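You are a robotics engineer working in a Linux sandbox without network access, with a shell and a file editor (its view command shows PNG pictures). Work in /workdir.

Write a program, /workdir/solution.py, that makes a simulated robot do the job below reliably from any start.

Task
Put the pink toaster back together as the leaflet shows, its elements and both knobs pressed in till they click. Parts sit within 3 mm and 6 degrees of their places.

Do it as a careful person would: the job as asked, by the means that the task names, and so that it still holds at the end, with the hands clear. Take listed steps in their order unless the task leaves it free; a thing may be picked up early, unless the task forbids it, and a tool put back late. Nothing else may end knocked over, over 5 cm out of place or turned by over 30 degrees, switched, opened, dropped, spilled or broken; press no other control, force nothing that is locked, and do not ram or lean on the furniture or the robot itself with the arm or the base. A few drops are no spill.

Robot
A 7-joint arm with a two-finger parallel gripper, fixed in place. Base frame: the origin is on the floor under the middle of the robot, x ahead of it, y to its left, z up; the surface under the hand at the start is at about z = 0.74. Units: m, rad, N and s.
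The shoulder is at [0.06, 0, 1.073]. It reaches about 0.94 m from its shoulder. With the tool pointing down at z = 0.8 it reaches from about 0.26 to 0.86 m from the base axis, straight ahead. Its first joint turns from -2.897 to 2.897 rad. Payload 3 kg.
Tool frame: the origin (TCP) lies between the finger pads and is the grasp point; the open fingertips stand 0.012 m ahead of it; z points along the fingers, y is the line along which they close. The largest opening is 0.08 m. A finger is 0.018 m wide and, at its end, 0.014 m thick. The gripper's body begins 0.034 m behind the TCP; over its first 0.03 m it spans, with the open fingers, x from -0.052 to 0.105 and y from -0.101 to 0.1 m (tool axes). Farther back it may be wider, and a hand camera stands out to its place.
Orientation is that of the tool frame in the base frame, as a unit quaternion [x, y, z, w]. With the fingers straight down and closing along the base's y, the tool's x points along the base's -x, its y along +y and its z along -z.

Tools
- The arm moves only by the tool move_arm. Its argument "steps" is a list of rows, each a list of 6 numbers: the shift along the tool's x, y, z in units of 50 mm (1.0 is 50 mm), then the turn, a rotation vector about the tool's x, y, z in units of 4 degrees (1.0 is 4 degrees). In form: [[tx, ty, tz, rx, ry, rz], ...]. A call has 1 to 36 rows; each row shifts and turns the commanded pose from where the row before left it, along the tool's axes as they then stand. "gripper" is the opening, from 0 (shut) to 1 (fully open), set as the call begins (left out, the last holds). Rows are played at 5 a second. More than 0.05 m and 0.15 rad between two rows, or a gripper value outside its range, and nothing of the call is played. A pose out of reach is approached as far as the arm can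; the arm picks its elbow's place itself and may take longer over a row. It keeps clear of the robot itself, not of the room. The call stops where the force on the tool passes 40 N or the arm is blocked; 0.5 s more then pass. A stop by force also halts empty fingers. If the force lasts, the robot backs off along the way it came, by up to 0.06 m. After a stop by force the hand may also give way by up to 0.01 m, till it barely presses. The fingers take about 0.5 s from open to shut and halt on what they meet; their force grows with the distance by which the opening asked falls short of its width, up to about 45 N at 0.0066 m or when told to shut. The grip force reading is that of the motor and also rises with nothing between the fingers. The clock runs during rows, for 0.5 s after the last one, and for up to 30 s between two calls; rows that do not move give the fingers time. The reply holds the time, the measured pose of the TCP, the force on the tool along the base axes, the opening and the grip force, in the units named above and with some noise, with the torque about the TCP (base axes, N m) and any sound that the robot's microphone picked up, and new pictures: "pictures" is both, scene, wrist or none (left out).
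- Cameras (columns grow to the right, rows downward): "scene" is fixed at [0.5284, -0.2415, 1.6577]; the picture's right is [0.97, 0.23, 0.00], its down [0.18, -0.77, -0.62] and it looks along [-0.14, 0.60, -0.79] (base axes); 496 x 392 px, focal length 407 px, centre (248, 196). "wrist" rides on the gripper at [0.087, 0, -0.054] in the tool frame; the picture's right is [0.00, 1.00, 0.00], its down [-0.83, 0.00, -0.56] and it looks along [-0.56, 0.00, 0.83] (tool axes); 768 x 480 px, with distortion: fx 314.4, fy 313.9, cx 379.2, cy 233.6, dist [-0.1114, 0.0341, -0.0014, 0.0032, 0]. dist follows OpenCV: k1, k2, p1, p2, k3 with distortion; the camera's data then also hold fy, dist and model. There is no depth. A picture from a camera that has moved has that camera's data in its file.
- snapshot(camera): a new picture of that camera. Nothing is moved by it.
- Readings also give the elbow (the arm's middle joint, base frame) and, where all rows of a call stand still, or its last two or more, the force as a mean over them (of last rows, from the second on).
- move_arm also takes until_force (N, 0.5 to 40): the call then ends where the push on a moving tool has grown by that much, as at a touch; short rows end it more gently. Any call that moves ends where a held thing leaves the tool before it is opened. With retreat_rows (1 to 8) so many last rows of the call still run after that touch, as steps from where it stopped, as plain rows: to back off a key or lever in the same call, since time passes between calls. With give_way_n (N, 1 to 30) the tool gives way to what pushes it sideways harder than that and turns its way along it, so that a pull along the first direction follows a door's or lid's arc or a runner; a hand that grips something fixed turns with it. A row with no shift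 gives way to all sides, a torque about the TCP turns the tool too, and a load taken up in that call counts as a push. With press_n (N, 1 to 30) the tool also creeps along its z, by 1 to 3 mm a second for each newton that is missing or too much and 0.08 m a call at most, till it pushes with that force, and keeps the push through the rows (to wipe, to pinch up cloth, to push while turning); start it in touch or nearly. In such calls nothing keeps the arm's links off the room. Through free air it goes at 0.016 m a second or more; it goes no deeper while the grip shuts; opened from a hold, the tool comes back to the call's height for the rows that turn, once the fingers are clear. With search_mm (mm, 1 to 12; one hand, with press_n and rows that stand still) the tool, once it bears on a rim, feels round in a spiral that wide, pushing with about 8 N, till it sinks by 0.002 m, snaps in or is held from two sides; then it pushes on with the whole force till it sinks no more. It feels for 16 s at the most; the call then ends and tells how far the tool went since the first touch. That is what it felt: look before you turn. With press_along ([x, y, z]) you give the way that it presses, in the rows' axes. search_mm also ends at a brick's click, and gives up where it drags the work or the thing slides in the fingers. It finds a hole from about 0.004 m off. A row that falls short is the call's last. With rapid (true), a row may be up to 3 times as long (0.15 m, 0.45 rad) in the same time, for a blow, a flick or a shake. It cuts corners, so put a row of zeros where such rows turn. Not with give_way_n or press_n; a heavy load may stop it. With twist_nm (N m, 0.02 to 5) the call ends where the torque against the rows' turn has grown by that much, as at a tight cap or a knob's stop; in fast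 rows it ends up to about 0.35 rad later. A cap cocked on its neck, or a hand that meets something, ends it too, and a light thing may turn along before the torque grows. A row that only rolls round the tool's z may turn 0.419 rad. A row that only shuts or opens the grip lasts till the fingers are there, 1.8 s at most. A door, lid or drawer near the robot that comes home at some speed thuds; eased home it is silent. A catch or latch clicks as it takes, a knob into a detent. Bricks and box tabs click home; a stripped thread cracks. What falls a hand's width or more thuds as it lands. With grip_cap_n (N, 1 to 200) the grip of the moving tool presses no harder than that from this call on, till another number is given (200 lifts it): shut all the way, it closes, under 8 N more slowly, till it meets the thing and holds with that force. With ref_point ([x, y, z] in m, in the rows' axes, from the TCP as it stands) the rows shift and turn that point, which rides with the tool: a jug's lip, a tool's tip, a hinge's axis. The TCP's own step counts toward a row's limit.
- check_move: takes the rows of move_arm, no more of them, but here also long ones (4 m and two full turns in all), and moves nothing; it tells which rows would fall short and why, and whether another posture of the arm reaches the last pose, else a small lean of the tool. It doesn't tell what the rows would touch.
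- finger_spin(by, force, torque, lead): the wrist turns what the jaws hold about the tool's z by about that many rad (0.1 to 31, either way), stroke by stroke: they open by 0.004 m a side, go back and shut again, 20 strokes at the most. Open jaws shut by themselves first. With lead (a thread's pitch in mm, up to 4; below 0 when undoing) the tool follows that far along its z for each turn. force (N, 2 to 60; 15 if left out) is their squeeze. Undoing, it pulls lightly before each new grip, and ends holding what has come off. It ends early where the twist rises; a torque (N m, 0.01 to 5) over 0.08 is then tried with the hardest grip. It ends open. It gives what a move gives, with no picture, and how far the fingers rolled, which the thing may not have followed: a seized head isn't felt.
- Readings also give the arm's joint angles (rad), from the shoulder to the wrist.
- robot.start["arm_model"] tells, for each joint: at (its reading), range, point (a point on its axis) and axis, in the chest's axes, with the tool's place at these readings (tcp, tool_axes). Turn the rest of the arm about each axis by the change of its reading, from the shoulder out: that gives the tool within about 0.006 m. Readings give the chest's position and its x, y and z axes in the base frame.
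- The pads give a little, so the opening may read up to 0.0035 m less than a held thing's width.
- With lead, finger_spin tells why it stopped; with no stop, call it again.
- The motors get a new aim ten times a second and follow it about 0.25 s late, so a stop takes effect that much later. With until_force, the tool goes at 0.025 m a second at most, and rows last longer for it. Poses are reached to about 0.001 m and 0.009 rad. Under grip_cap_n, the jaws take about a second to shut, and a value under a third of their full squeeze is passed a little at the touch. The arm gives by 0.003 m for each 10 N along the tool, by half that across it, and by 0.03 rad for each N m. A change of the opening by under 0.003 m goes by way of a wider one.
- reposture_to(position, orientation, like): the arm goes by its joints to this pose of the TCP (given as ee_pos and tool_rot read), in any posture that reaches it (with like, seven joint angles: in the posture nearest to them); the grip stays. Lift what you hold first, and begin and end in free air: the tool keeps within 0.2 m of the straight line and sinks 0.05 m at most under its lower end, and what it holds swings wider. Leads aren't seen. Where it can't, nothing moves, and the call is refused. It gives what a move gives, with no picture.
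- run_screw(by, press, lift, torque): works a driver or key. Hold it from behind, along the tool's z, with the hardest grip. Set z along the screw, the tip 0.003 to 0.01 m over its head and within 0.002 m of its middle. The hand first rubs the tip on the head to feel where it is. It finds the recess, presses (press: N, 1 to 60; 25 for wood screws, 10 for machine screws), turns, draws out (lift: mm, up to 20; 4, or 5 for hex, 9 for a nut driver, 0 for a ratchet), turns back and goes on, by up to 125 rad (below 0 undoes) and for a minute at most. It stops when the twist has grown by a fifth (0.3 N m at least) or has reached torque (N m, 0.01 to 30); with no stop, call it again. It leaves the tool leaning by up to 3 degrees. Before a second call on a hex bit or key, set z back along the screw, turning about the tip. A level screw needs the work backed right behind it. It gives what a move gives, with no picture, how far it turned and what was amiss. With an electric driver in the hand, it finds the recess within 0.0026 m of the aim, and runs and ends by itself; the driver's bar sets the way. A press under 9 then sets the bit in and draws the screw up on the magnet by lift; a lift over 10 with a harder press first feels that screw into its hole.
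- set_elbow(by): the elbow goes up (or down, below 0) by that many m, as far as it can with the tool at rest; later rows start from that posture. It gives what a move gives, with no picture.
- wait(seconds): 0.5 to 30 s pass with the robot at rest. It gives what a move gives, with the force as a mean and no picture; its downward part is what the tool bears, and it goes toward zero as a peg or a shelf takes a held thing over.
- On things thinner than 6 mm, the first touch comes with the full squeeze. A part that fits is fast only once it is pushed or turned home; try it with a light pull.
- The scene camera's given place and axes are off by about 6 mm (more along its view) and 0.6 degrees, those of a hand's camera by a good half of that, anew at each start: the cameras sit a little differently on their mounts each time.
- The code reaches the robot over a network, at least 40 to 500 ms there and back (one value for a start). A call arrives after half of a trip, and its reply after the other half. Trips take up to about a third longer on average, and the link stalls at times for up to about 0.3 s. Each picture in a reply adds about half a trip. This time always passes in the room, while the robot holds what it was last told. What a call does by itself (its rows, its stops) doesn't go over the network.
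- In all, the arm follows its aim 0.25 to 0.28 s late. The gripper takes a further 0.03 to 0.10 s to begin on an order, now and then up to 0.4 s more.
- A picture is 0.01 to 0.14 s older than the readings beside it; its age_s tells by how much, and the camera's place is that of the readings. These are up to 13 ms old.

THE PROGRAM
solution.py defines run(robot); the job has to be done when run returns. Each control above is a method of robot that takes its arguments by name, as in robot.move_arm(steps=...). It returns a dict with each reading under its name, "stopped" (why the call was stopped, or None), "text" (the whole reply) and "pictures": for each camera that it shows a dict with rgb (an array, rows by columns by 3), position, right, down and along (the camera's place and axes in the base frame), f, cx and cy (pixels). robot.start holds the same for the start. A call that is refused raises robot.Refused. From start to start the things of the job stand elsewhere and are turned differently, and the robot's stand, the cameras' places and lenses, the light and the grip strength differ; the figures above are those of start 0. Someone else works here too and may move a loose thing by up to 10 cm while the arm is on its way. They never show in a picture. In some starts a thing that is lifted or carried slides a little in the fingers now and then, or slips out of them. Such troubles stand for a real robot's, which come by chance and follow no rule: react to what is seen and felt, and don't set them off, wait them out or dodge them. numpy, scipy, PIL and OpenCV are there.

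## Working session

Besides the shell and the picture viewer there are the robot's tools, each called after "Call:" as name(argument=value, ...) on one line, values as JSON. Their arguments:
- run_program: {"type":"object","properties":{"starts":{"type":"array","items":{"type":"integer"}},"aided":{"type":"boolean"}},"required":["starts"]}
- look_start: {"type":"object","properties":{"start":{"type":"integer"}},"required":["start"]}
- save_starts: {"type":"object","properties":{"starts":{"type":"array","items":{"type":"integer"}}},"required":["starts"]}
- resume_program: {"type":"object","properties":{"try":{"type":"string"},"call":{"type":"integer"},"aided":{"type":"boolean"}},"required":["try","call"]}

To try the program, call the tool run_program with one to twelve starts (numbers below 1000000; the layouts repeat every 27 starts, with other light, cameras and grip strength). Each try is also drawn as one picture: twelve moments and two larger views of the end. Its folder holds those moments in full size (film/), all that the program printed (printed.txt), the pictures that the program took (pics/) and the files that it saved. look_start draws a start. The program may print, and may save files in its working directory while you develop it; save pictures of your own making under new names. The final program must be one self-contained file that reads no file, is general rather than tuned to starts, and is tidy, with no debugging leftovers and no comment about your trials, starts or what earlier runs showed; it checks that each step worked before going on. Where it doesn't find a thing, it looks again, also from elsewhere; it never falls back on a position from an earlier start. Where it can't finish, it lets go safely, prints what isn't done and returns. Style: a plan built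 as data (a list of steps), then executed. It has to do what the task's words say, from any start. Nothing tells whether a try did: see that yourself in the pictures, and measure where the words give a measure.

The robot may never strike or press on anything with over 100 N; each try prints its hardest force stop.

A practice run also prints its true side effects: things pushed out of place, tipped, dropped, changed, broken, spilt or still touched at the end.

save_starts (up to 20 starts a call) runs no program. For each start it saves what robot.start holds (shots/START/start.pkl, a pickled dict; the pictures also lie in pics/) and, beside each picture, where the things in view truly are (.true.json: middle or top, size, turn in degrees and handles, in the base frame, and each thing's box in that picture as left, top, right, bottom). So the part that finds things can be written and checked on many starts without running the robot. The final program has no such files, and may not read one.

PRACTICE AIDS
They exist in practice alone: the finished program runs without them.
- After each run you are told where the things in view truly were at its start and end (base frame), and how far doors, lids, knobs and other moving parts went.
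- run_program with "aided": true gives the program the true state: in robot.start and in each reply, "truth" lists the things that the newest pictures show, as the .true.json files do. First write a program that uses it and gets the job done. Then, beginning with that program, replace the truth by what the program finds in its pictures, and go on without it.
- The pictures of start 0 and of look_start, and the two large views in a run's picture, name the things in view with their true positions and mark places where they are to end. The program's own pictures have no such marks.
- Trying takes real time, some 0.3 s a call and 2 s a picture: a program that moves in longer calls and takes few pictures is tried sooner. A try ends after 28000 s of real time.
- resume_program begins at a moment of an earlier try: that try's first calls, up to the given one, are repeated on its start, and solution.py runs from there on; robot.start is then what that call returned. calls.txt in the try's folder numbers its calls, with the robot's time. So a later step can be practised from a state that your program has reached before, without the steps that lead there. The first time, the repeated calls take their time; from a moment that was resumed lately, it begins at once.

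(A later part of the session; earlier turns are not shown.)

Call:
run_program(starts=[352,354,357,359,360,363,365,373], aided=true)

```text
start 352: the program ran to its end; ended at 556 s after 319 calls; force stops 0; side effects: none; picture: runs/019_start352/film.png
truly, at the start (base frame, m): copper spring middle [0.193, 0.846, 0.747], turned -47.0 degrees; copper spring middle [0.134, 0.513, 0.767], turned 160.0 degrees; bread carriage middle [0.429, 0.242, 0.773], turned -45.0 degrees; wire guard middle [0.548, 0.322, 0.79], turned 45.0 degrees; wire guard middle [0.669, 0.194, 0.753], turned -68.0 degrees; pink toaster shell middle [0.098, 0.798, 0.817], turned -45.0 degrees; crumb tray middle [-0.015, 0.716, 0.762], turned 45.0 degrees; heating element middle [0.44, 0.43, 0.801], turned 45.0 degrees; heating element middle [0.47, 0.399, 0.801], turned 45.0 degrees; heating element middle [0.501, 0.369, 0.801], turned 45.0 degrees; red lever knob middle [0.168, 0.459, 0.762], turned 179.0 degrees; cream dial middle [0.294, 0.731, 0.749], turned 36.0 degrees; toaster base middle [0.309, 0.567, 0.81], turned -45.0 degrees; toaster parts board middle [0.274, 0.521, 0.754], turned -45.0 degrees; toaster leaflet middle [0.672, 0.48, 0.873], turned -45.0 degrees
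truly, at the end (base frame, m): copper spring middle [0.371, 0.487, 0.805], turned -58.0 degrees; copper spring middle [0.4, 0.517, 0.805], turned 129.0 degrees; bread carriage middle [0.425, 0.24, 0.773], turned -49.0 degrees; wire guard middle [0.548, 0.322, 0.79], turned 45.0 degrees; wire guard middle [0.669, 0.194, 0.753], turned -68.0 degrees; pink toaster shell middle [0.272, 0.351, 0.822], turned -45.0 degrees; crumb tray middle [-0.015, 0.716, 0.762], turned 45.0 degrees; heating element middle [0.438, 0.432, 0.801], turned 45.0 degrees; heating element middle [0.468, 0.401, 0.801], turned 45.0 degrees; heating element middle [0.499, 0.371, 0.801], turned 45.0 degrees; red lever knob middle [0.168, 0.459, 0.762], turned 179.0 degrees; cream dial middle [0.294, 0.731, 0.749], turned 36.0 degrees; toaster base middle [0.31, 0.567, 0.81], turned -45.0 degrees; toaster parts board middle [0.274, 0.521, 0.754], turned -45.0 degrees; toaster leaflet middle [0.672, 0.48, 0.873], turned -45.0 degrees
front spring: the spring does not go in
front spring: the spring does not go in
front spring: the spring does not go in
front spring: the spring does not go in
Not done: front spring, carriage, back guard, front guard, middle element, back element, front element, shell, crumb tray, lever knob, dial

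start 354: the program ran to its end; ended at 723 s after 452 calls; force stops 0; side effects: none; picture: runs/019_start354/film.png
truly, at the start (base frame, m): copper spring middle [0.781, 0.442, 0.755], turned 118.0 degrees; copper spring middle [0.507, 0.397, 0.767], turned 63.0 degrees; bread carriage middle [0.525, -0.032, 0.773], turned -90.0 degrees; wire guard middle [0.665, -0.06, 0.79], turned 0.0 degrees; wire guard middle [0.665, -0.13, 0.79], turned 0.0 degrees; pink toaster shell middle [0.683, 0.595, 0.817], turned -90.0 degrees; crumb tray middle [0.545, 0.617, 0.762], turned 0.0 degrees; heating element middle [0.665, 0.093, 0.801], turned 0.0 degrees; heating element middle [0.665, 0.05, 0.801], turned 0.0 degrees; heating element middle [0.665, 0.007, 0.801], turned 0.0 degrees; red lever knob middle [0.474, 0.463, 0.762], turned -12.0 degrees; cream dial middle [0.501, 0.271, 0.761], turned -119.0 degrees; toaster parts board middle [0.612, 0.275, 0.754], turned -90.0 degrees; toaster base middle [0.67, 0.283, 0.81], turned -90.0 degrees
truly, at the end (base frame, m): copper spring middle [0.698, 0.183, 0.805], turned 19.0 degrees; bread carriage middle [0.677, 0.22, 0.832], turned -90.0 degrees; wire guard middle [0.698, 0.268, 0.82], turned 90.0 degrees; wire guard middle [0.656, 0.268, 0.82], turned 90.0 degrees; pink toaster shell middle [0.517, 0.139, 0.833], turned -22.0 degrees; crumb tray middle [0.545, 0.617, 0.762], turned 0.0 degrees; heating element middle [0.665, 0.097, 0.801], turned 0.0 degrees; heating element middle [0.665, 0.044, 0.801], turned 0.0 degrees; heating element middle [0.665, 0.01, 0.801], turned 0.0 degrees; red lever knob middle [0.474, 0.463, 0.762], turned -12.0 degrees; toaster parts board middle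 [0.612, 0.275, 0.754], turned -90.0 degrees; toaster base middle [0.67, 0.282, 0.81], turned -90.0 degrees; toaster leaflet middle [0.865, -0.035, 0.873], turned -90.0 degrees
truly, parts that move: pink mailer front wall turns from 90 (shut) to 0 (open) degrees: -0.5 at the start, -0.5 to -0.5 on the way, -0.5 at the end
middle element: the shell is not where it was
middle element: the element is not where it was
middle element: there is no way to take the element
middle element: the fingers met something beside the element
middle element: the fingers met something beside the element
middle element: there is no way to take the element
EXC

start 357: the program ran to its end; ended at 883 s after 552 calls; force stops 0; side effects: none; picture: runs/019_start357/film.png
truly, at the start (base frame, m): copper spring middle [0.42, 0.352, 0.767], turned 40.0 degrees; bread carriage middle [0.475, -0.082, 0.773], turned -90.0 degrees; wire guard middle [0.615, -0.11, 0.79], turned 0.0 degrees; wire guard middle [0.615, -0.18, 0.79], turned 0.0 degrees; pink toaster shell middle [0.633, 0.545, 0.817], turned -90.0 degrees; crumb tray middle [0.495, 0.567, 0.762], turned 0.0 degrees; heating element middle [0.615, 0.043, 0.801], turned 0.0 degrees; heating element middle [0.615, 0.0, 0.801], turned 0.0 degrees; heating element middle [0.615, -0.043, 0.801], turned 0.0 degrees; red lever knob middle [0.429, 0.41, 0.762], turned 25.0 degrees; cream dial middle [0.527, 0.4, 0.761], turned -90.0 degrees; toaster parts board middle [0.562, 0.225, 0.754], turned -90.0 degrees; toaster base middle [0.62, 0.233, 0.81], turned -90.0 degrees; toaster leaflet middle [0.815, -0.085, 0.873], turned -90.0 degrees
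truly, at the end (base frame, m): bread carriage middle [0.627, 0.17, 0.832], turned -90.0 degrees; wire guard middle [0.649, 0.217, 0.82], turned 90.0 degrees; wire guard middle [0.606, 0.218, 0.82], turned 90.0 degrees; pink toaster shell middle [0.627, 0.21, 0.847], turned -90.0 degrees; crumb tray middle [0.606, 0.21, 0.77], turned -90.0 degrees; heating element middle [0.627, 0.222, 0.832], turned 90.0 degrees; heating element middle [0.669, 0.222, 0.832], turned 90.0 degrees; red lever knob middle [0.627, 0.079, 0.847], turned -34.0 degrees; cream dial middle [0.605, 0.344, 0.791], turned -150.0 degrees; toaster base middle [0.62, 0.232, 0.81], turned -90.0 degrees; toaster parts board middle [0.562, 0.225, 0.754], turned -90.0 degrees
truly, parts that move: pink mailer front wall turns from 90 (shut) to 0 (open) degrees: -0.5 at the start, -0.5 to -0.5 on the way, -0.5 at the end; pink mailer left front ear turns from 90 (shut) to 0 (open) degrees: -0.1 at the start, -0.1 to -0.1 on the way, -0.1 at the end; pink mailer right front ear turns from 90 (shut) to 0 (open) degrees: 0.3 at the start, 0.3 to 0.3 on the way, 0.3 at the end
The toaster is together.

start 359: the program ran to its end; ended at 1012 s after 587 calls; force stops 0; side effects: none; picture: runs/019_start359/film.png
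truly, at the start (base frame, m): copper spring middle [0.463, 0.447, 0.767], turned 168.0 degrees; copper spring middle [0.4, 0.335, 0.767], turned -82.0 degrees; bread carriage middle [0.425, -0.032, 0.773], turned -90.0 degrees; wire guard middle [0.565, -0.06, 0.79], turned 0.0 degrees; wire guard middle [0.539, -0.223, 0.753], turned 166.0 degrees; pink toaster shell middle [0.583, 0.595, 0.817], turned -90.0 degrees; crumb tray middle [0.445, 0.617, 0.762], turned 0.0 degrees; heating element middle [0.565, 0.093, 0.801], turned 0.0 degrees; heating element middle [0.565, 0.05, 0.801], turned 0.0 degrees; heating element middle [0.565, 0.007, 0.801], turned 0.0 degrees; red lever knob middle [0.403, 0.208, 0.762], turned 149.0 degrees; cream dial middle [0.408, 0.437, 0.761], turned -85.0 degrees; toaster parts board middle [0.512, 0.275, 0.754], turned -90.0 degrees
truly, at the end (base frame, m): bread carriage middle [0.577, 0.22, 0.832], turned -90.0 degrees; wire guard middle [0.556, 0.268, 0.82], turned 90.0 degrees; pink toaster shell middle [0.576, 0.261, 0.847], turned -90.0 degrees; crumb tray middle [0.556, 0.26, 0.77], turned -90.0 degrees; heating element middle [0.577, 0.272, 0.832], turned 90.0 degrees; heating element middle [0.619, 0.272, 0.832], turned 90.0 degrees; red lever knob middle [0.577, 0.129, 0.847], turned -61.0 degrees; cream dial middle [0.555, 0.394, 0.791], turned -115.0 degrees; toaster base middle [0.57, 0.282, 0.81], turned -90.0 degrees; toaster parts board middle [0.512, 0.275, 0.754], turned -90.0 degrees
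truly, parts that move: pink mailer front wall turns from 90 (shut) to 0 (open) degrees: -0.1 at the start, -0.1 to -0.1 on the way, -0.1 at the end; pink mailer left front ear turns from 90 (shut) to 0 (open) degrees: -0 at the start, -0 to -0 on the way, -0 at the end; pink mailer right front ear turns from 90 (shut) to 0 (open) degrees: -0 at the start, -0 to -0 on the way, -0 at the end
carriage: the fingers met something beside the carriage
crumb tray: the knob is not where it was
The toaster is together.

start 360: the program ran to its end; ended at 686 s after 454 calls; force stops 0; side effects: none; picture: runs/019_start360/film.png
truly, at the start (base frame, m): copper spring middle [0.283, 0.478, 0.767], turned -43.0 degrees; copper spring middle [0.302, 0.455, 0.767], turned -150.0 degrees; bread carriage middle [0.5, 0.313, 0.773], turned -45.0 degrees; wire guard middle [0.619, 0.392, 0.79], turned 45.0 degrees; wire guard middle [0.682, 0.24, 0.778], turned -139.0 degrees; pink toaster shell middle [0.168, 0.868, 0.817], turned -45.0 degrees; crumb tray middle [0.055, 0.786, 0.762], turned 45.0 degrees; heating element middle [0.511, 0.5, 0.801], turned 45.0 degrees; heating element middle [0.541, 0.47, 0.801], turned 45.0 degrees; heating element middle [0.572, 0.44, 0.801], turned 45.0 degrees; red lever knob middle [0.206, 0.538, 0.762], turned 60.0 degrees; cream dial middle [0.196, 0.691, 0.761], turned -45.0 degrees; toaster parts board middle [0.344, 0.592, 0.754], turned -45.0 degrees; toaster base middle [0.38, 0.638, 0.81], turned -45.0 degrees
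truly, at the end (base frame, m): bread carriage middle [0.43, 0.599, 0.832], turned -45.0 degrees; wire guard middle [0.381, 0.617, 0.82], turned -45.0 degrees; pink toaster shell middle [0.402, 0.626, 0.847], turned -45.0 degrees; crumb tray middle [0.387, 0.612, 0.77], turned -45.0 degrees; heating element middle [0.393, 0.636, 0.832], turned 135.0 degrees; heating element middle [0.422, 0.665, 0.832], turned 135.0 degrees; red lever knob middle [0.494, 0.534, 0.847], turned 14.0 degrees; cream dial middle [0.291, 0.706, 0.791], turned -90.0 degrees; toaster base middle [0.38, 0.638, 0.81], turned -45.0 degrees; toaster parts board middle [0.345, 0.592, 0.754], turned -45.0 degrees
truly, parts that move: pink mailer front wall turns from 90 (shut) to 0 (open) degrees: -0.3 at the start, -0.3 to -0.3 on the way, -0.3 at the end; pink mailer left front ear turns from 90 (shut) to 0 (open) degrees: -0 at the start, -0 to -0 on the way, -0 at the end
The toaster is together.

start 363: the program ran to its end; ended at 1582 s after 911 calls; force stops 0; side effects: none; picture: runs/019_start363/film.png
truly, at the start (base frame, m): copper spring middle [0.159, 0.588, 0.767], turned 147.0 degrees; bread carriage middle [0.429, 0.172, 0.773], turned -45.0 degrees; wire guard middle [0.548, 0.251, 0.79], turned 45.0 degrees; wire guard middle [0.577, 0.059, 0.753], turned 35.0 degrees; pink toaster shell middle [0.098, 0.727, 0.817], turned -45.0 degrees; crumb tray middle [-0.016, 0.645, 0.762], turned 45.0 degrees; heating element middle [0.44, 0.359, 0.801], turned 45.0 degrees; heating element middle [0.47, 0.329, 0.801], turned 45.0 degrees; heating element middle [0.501, 0.298, 0.801], turned 45.0 degrees; red lever knob middle [0.168, 0.405, 0.762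], turned -55.0 degrees; cream dial middle [0.091, 0.481, 0.761], turned -136.0 degrees; toaster base middle [0.309, 0.497, 0.81], turned -45.0 degrees; toaster parts board middle [0.274, 0.45, 0.754], turned -45.0 degrees; toaster leaflet middle [0.672, 0.41, 0.873], turned -45.0 degrees
truly, at the end (base frame, m): copper spring middle [0.401, 0.445, 0.805], turned -124.0 degrees; bread carriage middle [0.429, 0.172, 0.773], turned -45.0 degrees; wire guard middle [0.548, 0.251, 0.79], turned 45.0 degrees; wire guard middle [0.577, 0.059, 0.753], turned 35.0 degrees; pink toaster shell middle [0.205, 0.393, 0.817], turned -45.0 degrees; crumb tray middle [-0.016, 0.645, 0.762], turned 45.0 degrees; heating element middle [0.44, 0.36, 0.801], turned 45.0 degrees; heating element middle [0.47, 0.329, 0.801], turned 45.0 degrees; heating element middle [0.5, 0.299, 0.801], turned 45.0 degrees; red lever knob middle [0.303, 0.265, 0.762], turned -130.0 degrees; cream dial middle [0.091, 0.481, 0.761], turned -136.0 degrees; toaster parts board middle [0.274, 0.45, 0.754], turned -45.0 degrees; toaster base middle [0.309, 0.497, 0.81], turned -45.0 degrees
truly, parts that move: top dresser drawer slides from 0 (shut) to 475 (open) mm: 0 at the start, 0 to 0 on the way, 0 at the end; pink mailer right front ear turns from 90 (shut) to 0 (open) degrees: 0.9 at the start, 0.9 to 0.9 on the way, 0.9 at the end
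back spring: the spring has been moved
back spring: the spring slipped out of the fingers
front spring: no spring is to be seen
front spring: no spring is to be seen
front spring: no spring is to be seen
EXC

start 365: the program ran to its end; ended at 943 s after 563 calls; force stops 0; side effects: none; picture: runs/019_start365/film.png
truly, at the start (base frame, m): copper spring middle [0.205, 0.602, 0.767], turned 166.0 degrees; bread carriage middle [0.571, 0.242, 0.773], turned -45.0 degrees; wire guard middle [0.799, 0.201, 0.778], turned -174.0 degrees; wire guard middle [0.739, 0.272, 0.79], turned 45.0 degrees; pink toaster shell middle [0.239, 0.798, 0.817], turned -45.0 degrees; crumb tray middle [0.126, 0.716, 0.762], turned 45.0 degrees; heating element middle [0.582, 0.43, 0.801], turned 45.0 degrees; heating element middle [0.612, 0.399, 0.801], turned 45.0 degrees; heating element middle [0.642, 0.369, 0.801], turned 45.0 degrees; red lever knob middle [0.347, 0.411, 0.762], turned -148.0 degrees; cream dial middle [0.149, 0.589, 0.761], turned 47.0 degrees; toaster parts board middle [0.415, 0.521, 0.754], turned -45.0 degrees; toaster base middle [0.451, 0.567, 0.81], turned -45.0 degrees
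truly, at the end (base frame, m): bread carriage middle [0.5, 0.528, 0.832], turned -45.0 degrees; wire guard middle [0.452, 0.547, 0.82], turned -45.0 degrees; wire guard middle [0.481, 0.577, 0.82], turned 135.0 degrees; pink toaster shell middle [0.472, 0.557, 0.847], turned -45.0 degrees; crumb tray middle [0.457, 0.541, 0.77], turned -45.0 degrees; heating element middle [0.463, 0.565, 0.832], turned 135.0 degrees; heating element middle [0.493, 0.595, 0.832], turned 135.0 degrees; red lever knob middle [0.565, 0.464, 0.847], turned -179.0 degrees; cream dial middle [0.362, 0.636, 0.791], turned 31.0 degrees; toaster base middle [0.451, 0.567, 0.81], turned -45.0 degrees; toaster parts board middle [0.415, 0.521, 0.754], turned -45.0 degrees
truly, parts that move: pink mailer left front ear turns from 90 (shut) to 0 (open) degrees: 0 at the start, 0 to 0 on the way, 0 at the end; pink mailer right front ear turns from 90 (shut) to 0 (open) degrees: -0.1 at the start, -0.1 to -0.1 on the way, -0.1 at the end; pink mailer front wall turns from 90 (shut) to 0 (open) degrees: -0 at the start, -0 to -0 on the way, -0 at the end; top dresser drawer slides from 0 (shut) to 475 (open) mm: 0 at the start, 0 to 0 on the way, 0 at the end
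The toaster is together.

start 373: the program ran to its end; ended at 906 s after 518 calls; force stops 0; side effects: none; picture: runs/019_start373/film.png
truly, at the start (base frame, m): copper spring middle [0.365, 0.41, 0.767], turned -90.0 degrees; copper spring middle [0.621, 0.302, 0.755], turned 126.0 degrees; bread carriage middle [0.375, -0.132, 0.773], turned -90.0 degrees; wire guard middle [0.515, -0.16, 0.79], turned 0.0 degrees; wire guard middle [0.421, -0.329, 0.753], turned -32.0 degrees; pink toaster shell middle [0.647, 0.498, 0.813], turned 92.0 degrees; crumb tray middle [0.395, 0.517, 0.762], turned 0.0 degrees; heating element middle [0.515, -0.007, 0.801], turned 0.0 degrees; heating element middle [0.515, -0.05, 0.801], turned 0.0 degrees; heating element middle [0.515, -0.093, 0.801], turned 0.0 degrees; red lever knob middle [0.333, 0.297, 0.762], turned -40.0 degrees; cream dial middle [0.365, 0.368, 0.761], turned -87.0 degrees; toaster leaflet middle [0.715, -0.135, 0.873], turned -90.0 degrees
truly, at the end (base frame, m): bread carriage middle [0.527, 0.12, 0.832], turned -90.0 degrees; wire guard middle [0.548, 0.169, 0.82], turned 90.0 degrees; wire guard middle [0.506, 0.168, 0.82], turned -90.0 degrees; pink toaster shell middle [0.527, 0.161, 0.847], turned -90.0 degrees; crumb tray middle [0.506, 0.161, 0.77], turned -90.0 degrees; heating element middle [0.527, 0.172, 0.832], turned 90.0 degrees; heating element middle [0.569, 0.172, 0.832], turned 90.0 degrees; cream dial middle [0.505, 0.294, 0.791], turned -101.0 degrees; toaster base middle [0.52, 0.183, 0.81], turned -90.0 degrees; toaster parts board middle [0.462, 0.175, 0.754], turned -90.0 degrees
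truly, parts that move: top dresser drawer slides from 0 (shut) to 475 (open) mm: 0 at the start, 0 to 0 on the way, 0 at the end; pink mailer front wall turns from 90 (shut) to 0 (open) degrees: -0.2 at the start, -0.2 to -0.2 on the way, -0.2 at the end; pink mailer left front ear turns from 90 (shut) to 0 (open) degrees: 0.2 at the start, 0.2 to 0.2 on the way, 0.2 at the end
The toaster is together.
```

```bash
cd /workdir && ls && wc -l p/*.py d/spy.py && cat build.sh lg.sh && ls runs | tail -30
```

```text
build.sh
cal2.npy
cal2.pkl
d
dv.py
ed.py
fitdim.py
geo.py
lg.sh
m1.py
m2.py
mem.py
o1.txt
o2.txt
p
pics
runs
shots
solution.py
src
start0
t1.py
t10.py
t11.py
t12.py
t13.py
t14.py
t15.py
t16.py
t17.py
t18.py
t19.py
t2.py
t20.py
t21.py
t22.py
t23.py
t24.py
t3.py
t4.py
t5.py
t6.py
t7.py
t8.py
t9.py
tab.py
v
vw.py
   74 p/a_geo.py
  226 p/b_shapes.py
  282 p/c_eyes.py
  162 p/d_arm.py
  135 p/e_parts.py
   83 p/f_bench.py
   97 p/g_guide.py
  145 p/h_scout.py
  111 p/i_planner.py
  242 p/j_fitter.py
   30 p/k_run.py
   87 d/spy.py
 1674 total
#!/bin/sh
cd /workdir; cat p/*.py "$@" > solution.py
#!/bin/sh
# lg.sh START FROM_STEP [N]
d=$(ls -d runs/*_start$1 | tail -1)
sed -n "/== STEP $2/,\$p" $d/log.txt | grep -v -e 'travel<view' -e 'PIC [0-9]* \(inspect\|is_seated\|cover\)' -e 'FIT inspect' | cut -c1-${W:-190} | head -${3:-200}
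016_start277
016_start278
016_start284
016_start291
017_start299
017_start301
017_start306
017_start308
017_start321
017_start324
018_start352
018_start354
018_start357
018_start358
018_start359
018_start360
018_start363
018_start365
018_start366
018_start370
018_start373
018_start374
019_start352
019_start354
019_start357
019_start359
019_start360
019_start363
019_start365
019_start373
```

```bash
cd /workdir && cat p/j_fitter.py
```

```text
# ------------------------------------------------------------ fitting parts

@dataclass(eq=False)
class Step:
    """A part and its seat. Distances are counted from the seat, back along the way in:
    the hand slows down at the first, the part meets its guide at the second and is let go at the third.
    A zone to clear is one in which the knob or the dial must not be left standing."""
    label: str
    kind: Kind
    seat: np.ndarray
    slow: float
    entry: float
    release: float = 0
    clicks: bool = False
    way: tuple = (0, 0, -1)
    clear: Shape = None

    def back(self, distance):
        return shift(*-distance * np.array(self.way, float))

    def short(self, part):
        """How far a part still is from the seat, along the way in."""
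        return (apply(self.seat, self.kind.shape.middle) - part.middle) @ self.way

    def holds(self, part):
        """Whether a part that needs no click already sits in the seat."""
        near = norm(apply(self.seat, self.kind.shape.middle) - part.middle) < 5
        return near and abs(self.short(part)) < 2.5 and not self.clicks


class Fitter:
    """Carries out the steps, and puts right what goes wrong on the way."""

    def __init__(self, robot):
        self.arm, self.bench = Arm(robot), Bench()
        self.guide = Guide(self.arm, self.bench)
        self.scout, self.planner = Scout(self.guide), Planner(self.guide)
        self.taken_from = None

    def take(self, transfer):
        """Grips the part and lifts it."""
        part, grasp, pick, guide = transfer.part, transfer.grasp, transfer.pick, self.guide
        name = part.kind.shape.name
        guide.unwind()
        guide.travel(shift(z=HOVER) @ pick, opening=grasp.opening)
        self.scout.verify(part)
        guide.go(opening=grasp.opening, rest=2)
        guide.settle(shift(z=24) @ pick)
        if guide.creep((0, 0, -24)) > 2.5:
            raise Setback(f'the fingers met something beside the {name}')
        self.arm.grip(0, grip_cap_n=part.kind.squeeze)
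        if not max(1, grasp.width - 3.5) < self.arm.opening < grasp.width + 2:
            self.arm.grip(grasp.opening)
            self.bench.note_miss(part)
            raise Setback(f'the fingers did not close on the {name}')
        self.taken_from, error = pick @ inv(grasp.pose), untwist(inv(self.arm.pose) @ pick)
        guide.held, guide.hold = part, twist(error * (1, 0, 1, 0, 1, 0)) @ inv(grasp.pose)
        guide.go(shift(z=20) @ self.arm.aim, step=5)

    def let_go(self, way_out):
        self.guide.held = None
        self.arm.move(self.arm.pose, rest=1)
        self.arm.grip(self.arm.opening + 9)
        self.guide.go(way_out @ self.arm.aim, step=8)

    def aim_for(self, pose):
        """The tool's pose that brings the part, as it is now held, to the given one."""
        return pose @ inv(self.guide.hold)

    def set_down(self, pose):
        self.guide.travel(shift(z=25) @ self.aim_for(pose))
        self.guide.creep((0, 0, -19))
        self.guide.creep((0, 0, -10), step=1.5)
        self.let_go(shift(z=40))

    def park(self, part, avoid=()):
        """Puts a part on a free place, if there is a way to."""
        transfer = self.planner.parking(part, avoid)
        if transfer:
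            self.take(transfer)
            self.set_down(transfer.goal)
        return bool(transfer)

    def clear_away(self, part, avoid=()):
        """Parks a part outside the room to avoid, or else first a small one that takes up the place for it."""
        if self.park(self.scout.locate(part), avoid):
            return
        small = [other for other in self.bench.loose() if other.kind.symmetry == ROUND and other is not part]
        if transfer := self.planner.parking(part, avoid, small):
            place = (part.kind.shape.hull(), transfer.goal)
            if self.park(self.scout.locate(intruder(small, [place])), [*avoid, place]):
                return
        raise Setback(f'the {part.kind.shape.name} is in the way and cannot be moved')

    def advance(self, step, distance, pace, force=7):
        """Goes on till the part is so far from its seat or touches; tells how far it then is."""
        self.guide.creep((step.short(self.guide.held) - distance) * np.array(step.way, float), pace, force)
        return step.short(self.guide.held)

    def clicked(self):
        return self.arm.heard.rfind('snap') > self.arm.heard.rfind('pop')

    def check_hold(self):
        """Learns how the part has slid in the fingers, where the camera can tell."""
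        guide, kind = self.guide, self.guide.held.kind
        if kind.shows_held:
            hold, score = refine_hold(kind.shape, self.arm.look(), self.arm.pose, guide.hold)
            slides = apply(hold, kind.shape.skin(30)) - apply(guide.hold, kind.shape.skin(30))
            if score > kind.least and norm(slides, axis=1).max() > 2.5:
                guide.hold = hold

    def feel_for_opening(self, step):
        self.guide.go(rest=10, press_n=12, search_mm=3, press_along=list(step.way @ self.arm.pose[:3, :3]))

    def slide_in(self, step):
        for _ in range(3):
            if self.advance(step, max(step.entry - 5, step.release - 2), 1.5) < step.entry - 3:
                break
            self.feel_for_opening(step)
        return self.advance(step, step.release - 2, 1.5 if step.entry < 20 else 4) < step.release + 2.5

    def press_in(self, step):
        for force in (7, 7, 14, 25):
            if not self.clicked():
                self.advance(step, -6, 1.5, force)
            if not self.clicked() and force < 20:
                self.feel_for_opening(step)
        return self.clicked()

    def feed(self, step, seat):
        """Leads the held part into its seat by feel, and tells whether it got there."""
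        guide, goal, foot = self.guide, self.aim_for(seat), self.guide.hold[:3, 3]
        self.arm.heard = ''
        guide.settle(step.back(step.slow) @ goal, foot)
        short = self.advance(step, step.entry + 5, 5)
        if short > step.entry + 16:
            return False
        if not self.clicked():
            guide.settle(step.back(short) @ goal, foot)
        return self.press_in(step) if step.clicks else self.slide_in(step)

    def insert(self, step, transfer):
        self.take(transfer)
        seat = step.back(-step.release) @ transfer.goal
        for _ in range(2):
            self.guide.travel(step.back(step.slow) @ self.aim_for(seat))
            self.check_hold()
            if self.feed(step, seat):
                self.let_go(step.back(40))
                transfer.part.pose = seat
                return
            self.guide.go(step.back(step.slow - step.short(transfer.part)) @ self.arm.pose, step=8)
        raise Setback(f'the {step.kind.shape.name} does not go in')

    def push_home(self, step):
        """Pushes the tray the rest of its way with the shut fingertips, and tells whether it got there."""
        home = hand_at(apply(step.seat, (0, -32.2, 15)), 90, 21)
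        start = step.back(step.release + 12) @ home
        self.guide.go(shift(z=40) @ step.back(20) @ start, start, step=10, rest=3, opening=0)
        left = self.guide.creep((0, step.release + 16, 0), step=3, force=10) - 4
        self.guide.go(step.back(40) @ self.arm.pose, step=10)
        return left < 2.5

    def is_seated(self, step, part):
        if step.clicks:
            return self.clicked()
        if step.kind is TRAYS and not any(self.push_home(step) for _ in range(2)):
            return False
        return self.bench.shows(part, [self.arm.look()]) or self.bench.shows(part, self.scout.close_views(part))

    def choose(self, step, goals):
        """The part for a step, freshly measured: one that the hand can get at, if there is any."""
        if not self.bench.loose(step.kind):
            self.scout.seek(step.kind, WHOLE_TABLE)
        parts = sorted(self.bench.loose(step.kind), key=lambda part: norm(part.middle))
        if not parts:
            raise Setback(f'no {step.kind.shape.name} is to be seen')
        free = (part for part in parts if len(parts) > 1 and self.planner.transfer(part, goals, seating=True))
        return self.scout.locate(next(free, parts[0]))

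    def make_way(self, zone):
        """Tells whether the knob and the dial are outside a zone; if not, it moves one of them."""
        for part in self.bench.loose(KNOBS) + self.bench.loose(DIALS):
            if zone is LANE or zone.distance(part.middle[None])[0] < 0:
                if zone.distance(apply(self.scout.locate(part).pose, part.kind.shape.skin(8))).min() < 0:
                    self.clear_away(part)
                    return False
        return True

    def work_toward(self, step):
        """Makes one move toward the end of a step, and tells whether the step is done."""
        if step.clear and not self.make_way(step.clear):
            return False
        goals = [(step.back(step.release) @ step.seat, 0)]
        part = self.choose(step, goals)
        if step.holds(part):
            part.fitted = True
        elif transfer := self.planner.transfer(part, goals, seating=True):
            self.insert(step, transfer)
            part.fitted = self.is_seated(step, part)
        elif not self.park(part):
            self.clear_away(*self.planner.blocker(part, goals))
        return part.fitted

    def recover(self):
        """Frees the hand after a setback, and looks for a part that it has lost."""
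        part = self.guide.held
        if part and self.arm.opening > 1:
            self.set_down(self.taken_from)
            return
        self.guide.held = None
        self.arm.move(shift(z=50) @ self.arm.pose, step=10)
        if part:
            self.bench.parts.remove(part)
            ends = np.array([part.pose[:2, 3], self.taken_from[:2, 3]])
            self.scout.seek(part.kind, np.c_[ends.min(0) - 100, ends.max(0) + 100].ravel())

    def complete(self, step):
        """Works at a step till it is done or keeps going wrong in the same way."""
        troubles, troubled = [], False
        for _ in range(14):
            try:
                if troubled:
                    self.recover()
                troubled = False
                if self.work_toward(step):
                    return True
            except (Setback, self.arm.robot.Refused) as setback:
                print(f'{step.label}: {setback}')
                troubles, troubled = troubles + [str(setback)], True
                if troubles.count(troubles[-1]) > 3:
                    break
        return False

    def withdraw(self):
        """Lets go of anything that is still held, as low as it can, and takes the hand up out of the way."""
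        if self.guide.held:
            self.arm.move(shift(z=-self.guide.held.middle[2]) @ self.arm.aim, step=4, until_force=7)
            self.arm.grip(self.arm.opening + 9)
        self.arm.move(shift(z=max(0, 260 - self.arm.aim[2, 3])) @ self.arm.aim, step=15, rest=2)
```

```bash
cd /workdir && cat p/g_guide.py p/h_scout.py p/i_planner.py p/k_run.py
```

```text
# ------------------------------------------------------ finding a safe way

TRAVEL_HEIGHT = 140


class Guide:
    """Leads the hand, and the part that it holds, clear of everything on the bench."""

    def __init__(self, arm, bench):
        self.arm, self.bench = arm, bench
        self.held, self.hold = None, None

    def obstacles(self, *but):
        return GROUND + FIXTURES + self.bench.things(self.held, *but)

    def room(self, pose, body, things, most):
        """How near each thing comes to the body, which rides with the tool, or to the forearm."""
        forearm = gaps(self.arm.forearm(pose), things, most + FOREARM_RADIUS).min(1) - FOREARM_RADIUS
        return np.minimum(gaps(apply(pose, body), things, most).min(1), forearm)

    def path(self, goal):
        """Up, across and down to the goal."""
        start, body, things = self.arm.aim, hand_skin(80, 10), self.obstacles()
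        if self.held:
            body = np.vstack([body, apply(self.hold, self.held.kind.shape.skin(15))])
        for floor in range(0 if norm((goal - start)[:2, 3]) < 50 else TRAVEL_HEIGHT, 360, 20):
            first, last = (shift(z=max(0, floor - apply(pose, body)[:, 2].min())) @ pose for pose in (start, goal))
            across = [self.arm.drawn_in(pose) for pose in (first, *self.arm.sweep(first, last))]
            if all(self.room(pose, body, things, 16).min() > 15 for pose in poses_between(across, 30, 15)):
                break
        return [*across, goal]

    def reaches(self, goal):
        return self.arm.reaches(*self.path(goal))

    def go(self, *poses, **options):
        """Moves, and tells whether a touch that was asked for ended the move."""
        stopped = self.arm.move(*poses, **options)
        if self.held:
            self.held.pose = self.arm.pose @ self.hold
            if self.arm.opening < 1 or 'left the tool' in (stopped or ''):
                raise Setback(f'the {self.held.kind.shape.name} slipped out of the fingers')
        if stopped and not {'until_force', 'press_n'} & set(options):
            raise Setback(f'the arm stopped: {stopped}')
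        return bool(stopped)

    def travel(self, goal, **options):
        self.go(*self.path(goal), rest=2, **options)
        self.arm.lift_elbow()

    def unwind(self):
        """Takes the empty hand up to free air and gives the arm its plain posture again, if it has lost it."""
        if self.arm.is_wound():
            bearing = self.arm.bearing(UPRIGHT)
            self.go(*self.path(hand_at((*(self.arm.shoulder[:2] - 450 * unit(self.arm.shoulder[:2])), 300), bearing)))
            self.arm.unwind()

    def settle(self, goal, point=(0, 0, 0)):
        """Brings a point of the tool as exactly over its goal as the arm can."""
        self.go(goal, step=10, rest=1)
        for _ in range(4):
            error = (apply(goal, point) - apply(self.arm.pose, point))[:2]
            if norm(error) < .6:
                break
            self.go(shift(*.7 * error) @ self.arm.aim, rest=1)

    def creep(self, way, step=4, force=7):
        """Shifts the hand till it is there or touches something, and tells how far it fell short."""
        goal, left, heard = shift(*way) @ self.arm.aim, np.inf, self.arm.heard
        for _ in range(4):
            touched = self.go(goal, step=step, until_force=force)
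            before, left = left, (goal - self.arm.pose)[:3, 3] @ unit(np.array(way, float))
            pushing = -self.arm.force @ unit(np.array(way, float)) > force
            if not touched or pushing or before - left < 1.5 or self.arm.heard != heard:
                break
        return left

    def view(self, points, distance, earlier=(), but=(), floor=0):
        """A picture of the points from a side that is free and unlike those of the earlier views, if there is one."""
        self.unwind()
        target, heading, options = points.mean(0), self.arm.heading(self.arm.aim), []
        for side, elevation, far in itertools.product(range(0, 360, 30), (105, 80, 65, 50, 35), (1, 1.35, 1.8)):
            pose = self.arm.facing(target, min(far * distance, 400), side, elevation)
            cost = self.arm.strain(pose) + abs(wrap(side - heading)) / 120 + abs(75 - elevation) / 20 + 4 * (far - 1)
            if cost < np.inf and pose[2, 3] > floor:
                eye = (pose @ self.arm.lens)[:3, 3]
                alike = sum(max(0, 1 - angle(eye - target, view.pose[:3, 3] - target) / 35) for view in earlier)
                options.append((cost + 10 * hidden(points, eye, self.bench.things(*but)).mean() + 6 * alike, pose))
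        clear = (pose for _, pose in sorted(options, key=lambda option: option[0])
                 if self.room(pose, hand_skin(80, 10), self.obstacles(), 21).min() > 20)
        for pose in itertools.islice(clear, 8):
            if self.reaches(pose):
                self.travel(pose, opening=80)
                return [self.arm.look()]
        return []


# ------------------------------------------------------------ finding parts

BASE_VIEWS = [(15, 0, 250, 90, 85), (-130, 20, 225, 90, 65), (160, 20, 225, 90, 65),
              (15, 0, 260, 40, 35), (0, -90, 225, 180, 72), (0, 50, 225, 195, 52)]


class Scout:
    """Keeps the bench up to date from pictures."""

    def __init__(self, guide):
        self.guide, self.arm, self.bench = guide, guide.arm, guide.bench
        self.views = []

    def sight_base(self):
        """The base's rough pose from the scene camera, with the arm moved out of the way if need be."""
        picture = self.arm.robot.start['pictures']['scene']
        for aside in ((330, 0), (250, -250), (250, 250), None):
            view = View(picture, camera_pose(picture))
            guesses = search(BASE, [view], shift(z=BOARD_HEIGHT), (-400, 1000, -700, 900), cell=3.5, keep=5)
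            pose, score = best(refine(BASE, [view], guess, (20, 20, 3, 1, 1, 5), (4, 3, 3)) for guess in guesses)
            if score > .38:
                return shift(*pose[:2, 3], BOARD_HEIGHT) @ turn('z', yaw_of(pose))
            if aside:
                above = shift(z=max(0, 1100 - self.arm.aim[2, 3])) @ self.arm.aim
                self.arm.move(above, *self.arm.sweep(above, hand_at((*aside, 1100), 0)), rest=2)
                picture = self.arm.robot.snapshot(camera='scene')['pictures']['scene']
        raise Setback('the base is not to be seen')

    def find_base(self):
        """Makes the base's frame the working frame, and learns how the hand camera sits."""
        self.arm.work_in(self.sight_base())
        views, poses, guess = [], [], UPRIGHT
        for x, y, distance, heading, elevation in BASE_VIEWS:
            goal = self.arm.facing(apply(guess, (x, y, PLATE_Z)), distance, heading, elevation)
            if not self.guide.reaches(goal):
                continue
            self.guide.travel(goal, opening=80)
            view = self.arm.look()
            guesses = search(BASE, [view], UPRIGHT, around(guess[:2, 3], 60), keep=2)
            pose, score = best(refine(BASE, [view], pose, (10, 10, 10, 1, 1, 2)) for pose in guesses)
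            if score > .5:
                views, poses, guess = views + [view], poses + [pose], shift(*pose[:2, 3])
        if len(views) < 3:
            raise Setback('the base is not where the scene camera shows it')
        base, self.arm.mount, _ = calibrate(views, poses)
        base = shift(*base[:3, 3]) @ turn('z', yaw_of(base))
        self.arm.work_in(self.arm.frame @ base)
        for view in views:
            view.pose = inv(base) @ view.pose
        return views

    def sightlines(self, points, view):
        """Which of the points a view shows well."""
        eye = view.pose[:3, 3]
        steep = unit(eye - points)[:, 2] > .6
        return view.sees(points) & steep & (norm(eye - points, axis=1) < 420) & ~hidden(points, eye, self.bench.things())

    def cover(self, views, area, height, times):
        """Takes pictures till all of the area that is in reach has been seen so many times at that height."""
        points = np.array(list(itertools.product(np.arange(*area[:2], 25), np.arange(*area[2:], 25), [height])))
        points = points[(norm((points - self.arm.shoulder)[:, :2], axis=1) < 900) & (TABLE.distance(points * (1, 1, 0)) < 15)]
        points = points[gaps(points, [(ROOM, UPRIGHT), *self.bench.things()]).min(0) > 6]
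        wanted = times - sum(self.sightlines(points, view) for view in views) + np.zeros(len(points))
        for _ in range(14):
            open_points = points[wanted > 0]
            near = norm(open_points[:, None] - open_points, axis=2) < 90
            if near.sum(1).max(initial=0) < 3:
                break
            group = open_points[near[np.argmax(near.sum(1) - norm(open_points - self.arm.aim[:3, 3], axis=1) / 25)]]
            earlier = [view for view in views if self.sightlines(group, view).mean() > .5]
            new = self.guide.view(group, 280 - height / 2, earlier, floor=170)
            seen = self.sightlines(points, new[0]) if new else np.zeros(len(points), bool)
            if not (seen & (wanted > 0)).any():
                wanted[(points[:, None] == group).all(2).any(1)] = 0
            views += new
            wanted -= seen

    def survey(self, area=WHOLE_TABLE, views=(), kinds=KINDS):
        """Looks over an area for whatever is missing, then again wherever it could still be hidden."""
        views = list(views)
        self.cover(views, area, 5, 2)
        for again in (False, True):
            for kind in kinds:
                if self.bench.missing(kind) and again:
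                    self.cover(views, area, kind.shape.high[2] * .8 - 12, 3)
                if self.bench.missing(kind):
                    self.collect(kind, views, area)

    def collect(self, kind, views, area):
        """Adds the missing parts of a kind that the views show; doubtful ones get a closer look."""
        doubtful, by_rest = [], self.bench.sightings(kind, views, area, 3 + 2 * kind.count)
        for sightings in [sum(by_rest, [])] if kind.finish else by_rest:
            for pose, score in sorted(sightings, key=lambda fit: -fit[1]):
                if score < kind.least + .07:
                    doubtful.append((pose, score))
                elif self.bench.missing(kind) and self.bench.has_room(kind, pose):
                    self.bench.parts.append(Part(kind, pose))
            if not self.bench.missing(kind):
                return
        for pose, score in sorted(doubtful, key=lambda fit: -fit[1])[:3]:
            if self.bench.missing(kind) and score > kind.least - .1 and self.bench.has_room(kind, pose):
                self.bench.parts.append(Part(kind, pose))
                self.inspect(self.bench.parts[-1])

    def close_views(self, part):
        shape, views = part.kind.shape, []
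        for _ in range(2):
            views += self.guide.view(apply(part.pose, shape.skin(30)), 150 + .55 * norm(shape.size), views, [part])
        return views

    def inspect(self, part):
        """Measures a loose part from close by; it is struck off the bench if it is not there."""
        kind, views = part.kind, self.close_views(part)
        fits = [self.bench.fit(kind, views, part.pose, part)]
        if fits[0][1] < kind.least + .12:
            fits += sum(self.bench.sightings(kind, views, around(part.middle, 35), 1, part), [])
        pose, score = best(fits)
        if score > kind.least:
            part.pose = pose
        else:
            self.bench.parts.remove(part)
        return score > kind.least

    def seek(self, kind, area):
        """Looks for a missing part in the area, then everywhere."""
        for area in (area, WHOLE_TABLE):
            if self.bench.missing(kind):
                self.survey(area, kinds=[kind])

    def locate(self, part):
        """The part, freshly measured."""
        if not self.inspect(part):
            self.seek(part.kind, around(part.middle, 130))
            raise Setback(f'the {part.kind.shape.name} is not where it was')
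        return part

    def verify(self, part):
        """Makes sure from where the hand is, or else from elsewhere, that the part has not been moved."""
        if not self.bench.shows(part, [self.arm.look()]):
            before, here = part.middle, self.arm.aim
            if norm(self.locate(part).middle - before) > 2.5:
                raise Setback(f'the {part.kind.shape.name} has been moved')
            self.guide.travel(here)


# ------------------------------------------------------- choosing the grasp

HOVER = 45
KEPT_CLEAR = [(LANE, UPRIGHT), (BEHIND, UPRIGHT)]


@dataclass(eq=False)
class Transfer:
    """How a part is held, the tool's pose for taking it and the part's pose at the end."""
    part: Part
    grasp: Grasp
    pick: np.ndarray
    goal: np.ndarray


def workable(pose):
    """Whether the fingers close level and come from above."""
    return abs(pose[2, 1]) < .22 and pose[2, 2] < -.45


def intruder(parts, room):
    """Which of the parts reaches deepest into the room."""
    return min(parts, key=lambda part: gaps(apply(part.pose, part.kind.shape.skin(8)), room).min())


class Planner:
    """Chooses how to hold a part so that the hand has room where it takes it and where it leaves it."""

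    def __init__(self, guide):
        self.guide, self.arm, self.bench = guide, guide.arm, guide.bench

    def cost(self, pose, opening, things):
        strain = self.arm.strain(pose) if workable(pose) else np.inf
        if strain == np.inf:
            return strain
        room = self.guide.room(pose, hand_skin(opening), things, 12)
        if room.min() > 1.5:
            room = np.minimum(room, self.guide.room(shift(z=25) @ pose, hand_skin(opening), things, 12))
        return strain + ((12 - room) ** 2).sum() / 30 if room.min() > 1.5 else np.inf

    def options(self, kind, poses, grasp, opening, things):
        """The tool's poses for a grasp of the part at any of the poses, the best first."""
        hands = [(extra, pose @ alike @ grasp.pose) for alike in kind.likenesses() for pose, extra in poses]
        rated = [(extra + self.cost(hand, opening, things), hand) for extra, hand in hands]
        return sorted((option for option in rated if option[0] < np.inf), key=lambda option: option[0])

    def in_reach(self, options):
        return next((option for option in options[:8] if self.guide.reaches(shift(z=-6) @ option[1])), (np.inf, None))

    def transfer(self, part, goals, seating, ignore=()):
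        """The best way to bring a part to one of the goals, each of which comes with a cost."""
        kind, things, found, lowest = part.kind, self.guide.obstacles(part, *ignore), None, np.inf
        choices = [(grasp, self.options(kind, [(part.pose, grasp.cost)], grasp, grasp.opening, things))
                   for grasp in kind.grasps if grasp.seats or not seating]
        for grasp, picks in sorted((choice for choice in choices if choice[1]), key=lambda choice: choice[1][0][0]):
            if picks[0][0] + min(extra for _, extra in goals) + 1 < lowest:
                places = self.options(kind, goals, grasp, min(grasp.opening, grasp.width + 9), things)
                if places and picks[0][0] + places[0][0] < lowest:
                    (first, pick), (second, place) = self.in_reach(picks), self.in_reach(places)
                    if first + second < lowest:
                        found, lowest = Transfer(part, grasp, pick, place @ inv(grasp.pose)), first + second
        return found

    def onward_cost(self, part, pose, level, ignore):
        """How hard it would be to take the part on from a parking place."""
        kind, things = part.kind, self.guide.obstacles(part, *ignore)
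        grasps = [grasp for grasp in kind.grasps if (
            any(workable(better @ grasp.pose) for better in kind.rests[:level]) if level else grasp.seats)]
        hands = [(pose @ spin @ grasp.pose, grasp) for spin in spins(min(kind.symmetry, 12)) for grasp in grasps]
        hands = [(grasp.cost + self.arm.strain(hand), hand, grasp) for hand, grasp in hands if workable(hand)]
        return min((grasp.cost + self.cost(hand, grasp.opening, things)
                    for _, hand, grasp in sorted(hands, key=lambda option: option[0])[:3]), default=np.inf)

    def free_poses(self, part, level, avoid, ignore):
        """Roomy places on the board for a part in one of its rests, from which it can be taken on."""
        kind, rest = part.kind, part.kind.rests[level]
        turns = spins(1 if kind.symmetry == ROUND and level == 0 else 12)
        centred = shift(*-apply(rest, kind.shape.middle)[:2]) @ rest
        things = [*FIXTURES, *self.bench.things(part, *ignore), *avoid, *KEPT_CLEAR * (kind in (KNOBS, DIALS))]
        poses = [shift(x, y) @ spin @ centred for x in range(-400, 421, 20) for y in range(-175, 61, 20) for spin in turns]
        points = np.array([apply(pose, kind.shape.hull().skin(40)) for pose in poses])
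        overhang = (np.abs(points - BOARD.middle) - BOARD.size / 2)[..., :2].max((1, 2)).clip(0)
        room = np.concatenate([gaps(batch.reshape(-1, 3), things, 70).min(0).reshape(len(batch), -1).min(1)
                               for batch in np.array_split(points, 40)])
        ways = norm(points.mean(1) - part.middle, axis=1)
        costs = (70 - room) / 8 + ways / 150 + overhang / 12
        free = [i for i in np.argsort(costs) if room[i] > 10 and ways[i] > 25]
        goals = ((poses[i], costs[i] + self.onward_cost(part, poses[i], level, ignore)) for i in free[:150])
        return list(itertools.islice((goal for goal in goals if goal[1] < np.inf), 5 * len(turns)))

    def parking(self, part, avoid=(), ignore=()):
        """The way to put a part on a free place, as near upright as one grasp can bring it."""
        for level in range(len(part.kind.rests)):
            goals = self.free_poses(part, level, avoid, ignore)
            if goals and (transfer := self.transfer(part, goals, False, ignore)):
                return transfer
        return None

    def blocker(self, part, goals):
        """A loose neighbour that keeps the hand from the part, with the room that the arm needs there."""
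        neighbours = [other for other in self.bench.loose() if other is not part and other.kind is not ELEMENTS]
        neighbours.sort(key=lambda other: (other.kind is SHELLS, norm(other.middle - part.middle)))
        neighbours = [other for other in neighbours if norm(other.middle - part.middle) < 300]
        for ignore in [*([other] for other in neighbours), neighbours]:
            if transfer := self.transfer(part, goals, True, ignore) or self.parking(part, ignore=ignore):
                room = [(PALM, transfer.pick), (fingers(round(transfer.grasp.opening)), transfer.pick),
                        *((FOREARM, shift(*point)) for point in self.arm.forearm(transfer.pick))]
                return intruder(ignore, room), room
        raise Setback(f'there is no way to take the {part.kind.shape.name}')


# ---------------------------------------------------------------- the plan

PLAN = [
    Step('back spring', SPRINGS, shift(ROD_X, ROD_Y, PLATE_Z), slow=95, entry=78, release=26),
    Step('front spring', SPRINGS, shift(ROD_X, -ROD_Y, PLATE_Z), slow=95, entry=78, release=26),
    Step('carriage', CARRIAGES, shift(ROD_X, 0, 67), slow=66, entry=49, release=4),
    Step('back guard', GUARDS, shift(15.6, 21, BASE_Z), slow=65, entry=8, clear=BEHIND),
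    Step('front guard', GUARDS, shift(15.6, -21, BASE_Z), slow=65, entry=8),
    Step('middle element', ELEMENTS, shift(11.7, 0, BASE_Z), slow=92, entry=8, clicks=True),
    Step('back element', ELEMENTS, shift(11.7, 42, BASE_Z), slow=92, entry=8, clicks=True),
    Step('front element', ELEMENTS, shift(11.7, -42, BASE_Z), slow=92, entry=8, clicks=True),
    Step('shell', SHELLS, shift(23.5, 0, BASE_Z), slow=115, entry=8),
    Step('crumb tray', TRAYS, shift(23.4, -67.5, 9), slow=117, entry=110, release=36, way=(0, 1, 0), clear=LANE),
    Step('lever knob', KNOBS, shift(156, 0, 85), slow=80, entry=10, clicks=True),
    Step('dial', DIALS, shift(*SHAFT, BASE_Z), slow=130, entry=11, clicks=True),
]


def run(robot):
    fitter, to_do = Fitter(robot), list(PLAN)
    try:
        fitter.scout.survey(views=fitter.scout.find_base())
        while to_do and fitter.complete(to_do[0]):
            to_do.pop(0)
    except (Setback, robot.Refused) as trouble:
        print(trouble)
    fitter.withdraw()
    print('Not done: ' + ', '.join(step.label for step in to_do) if to_do else 'The toaster is together.')
```

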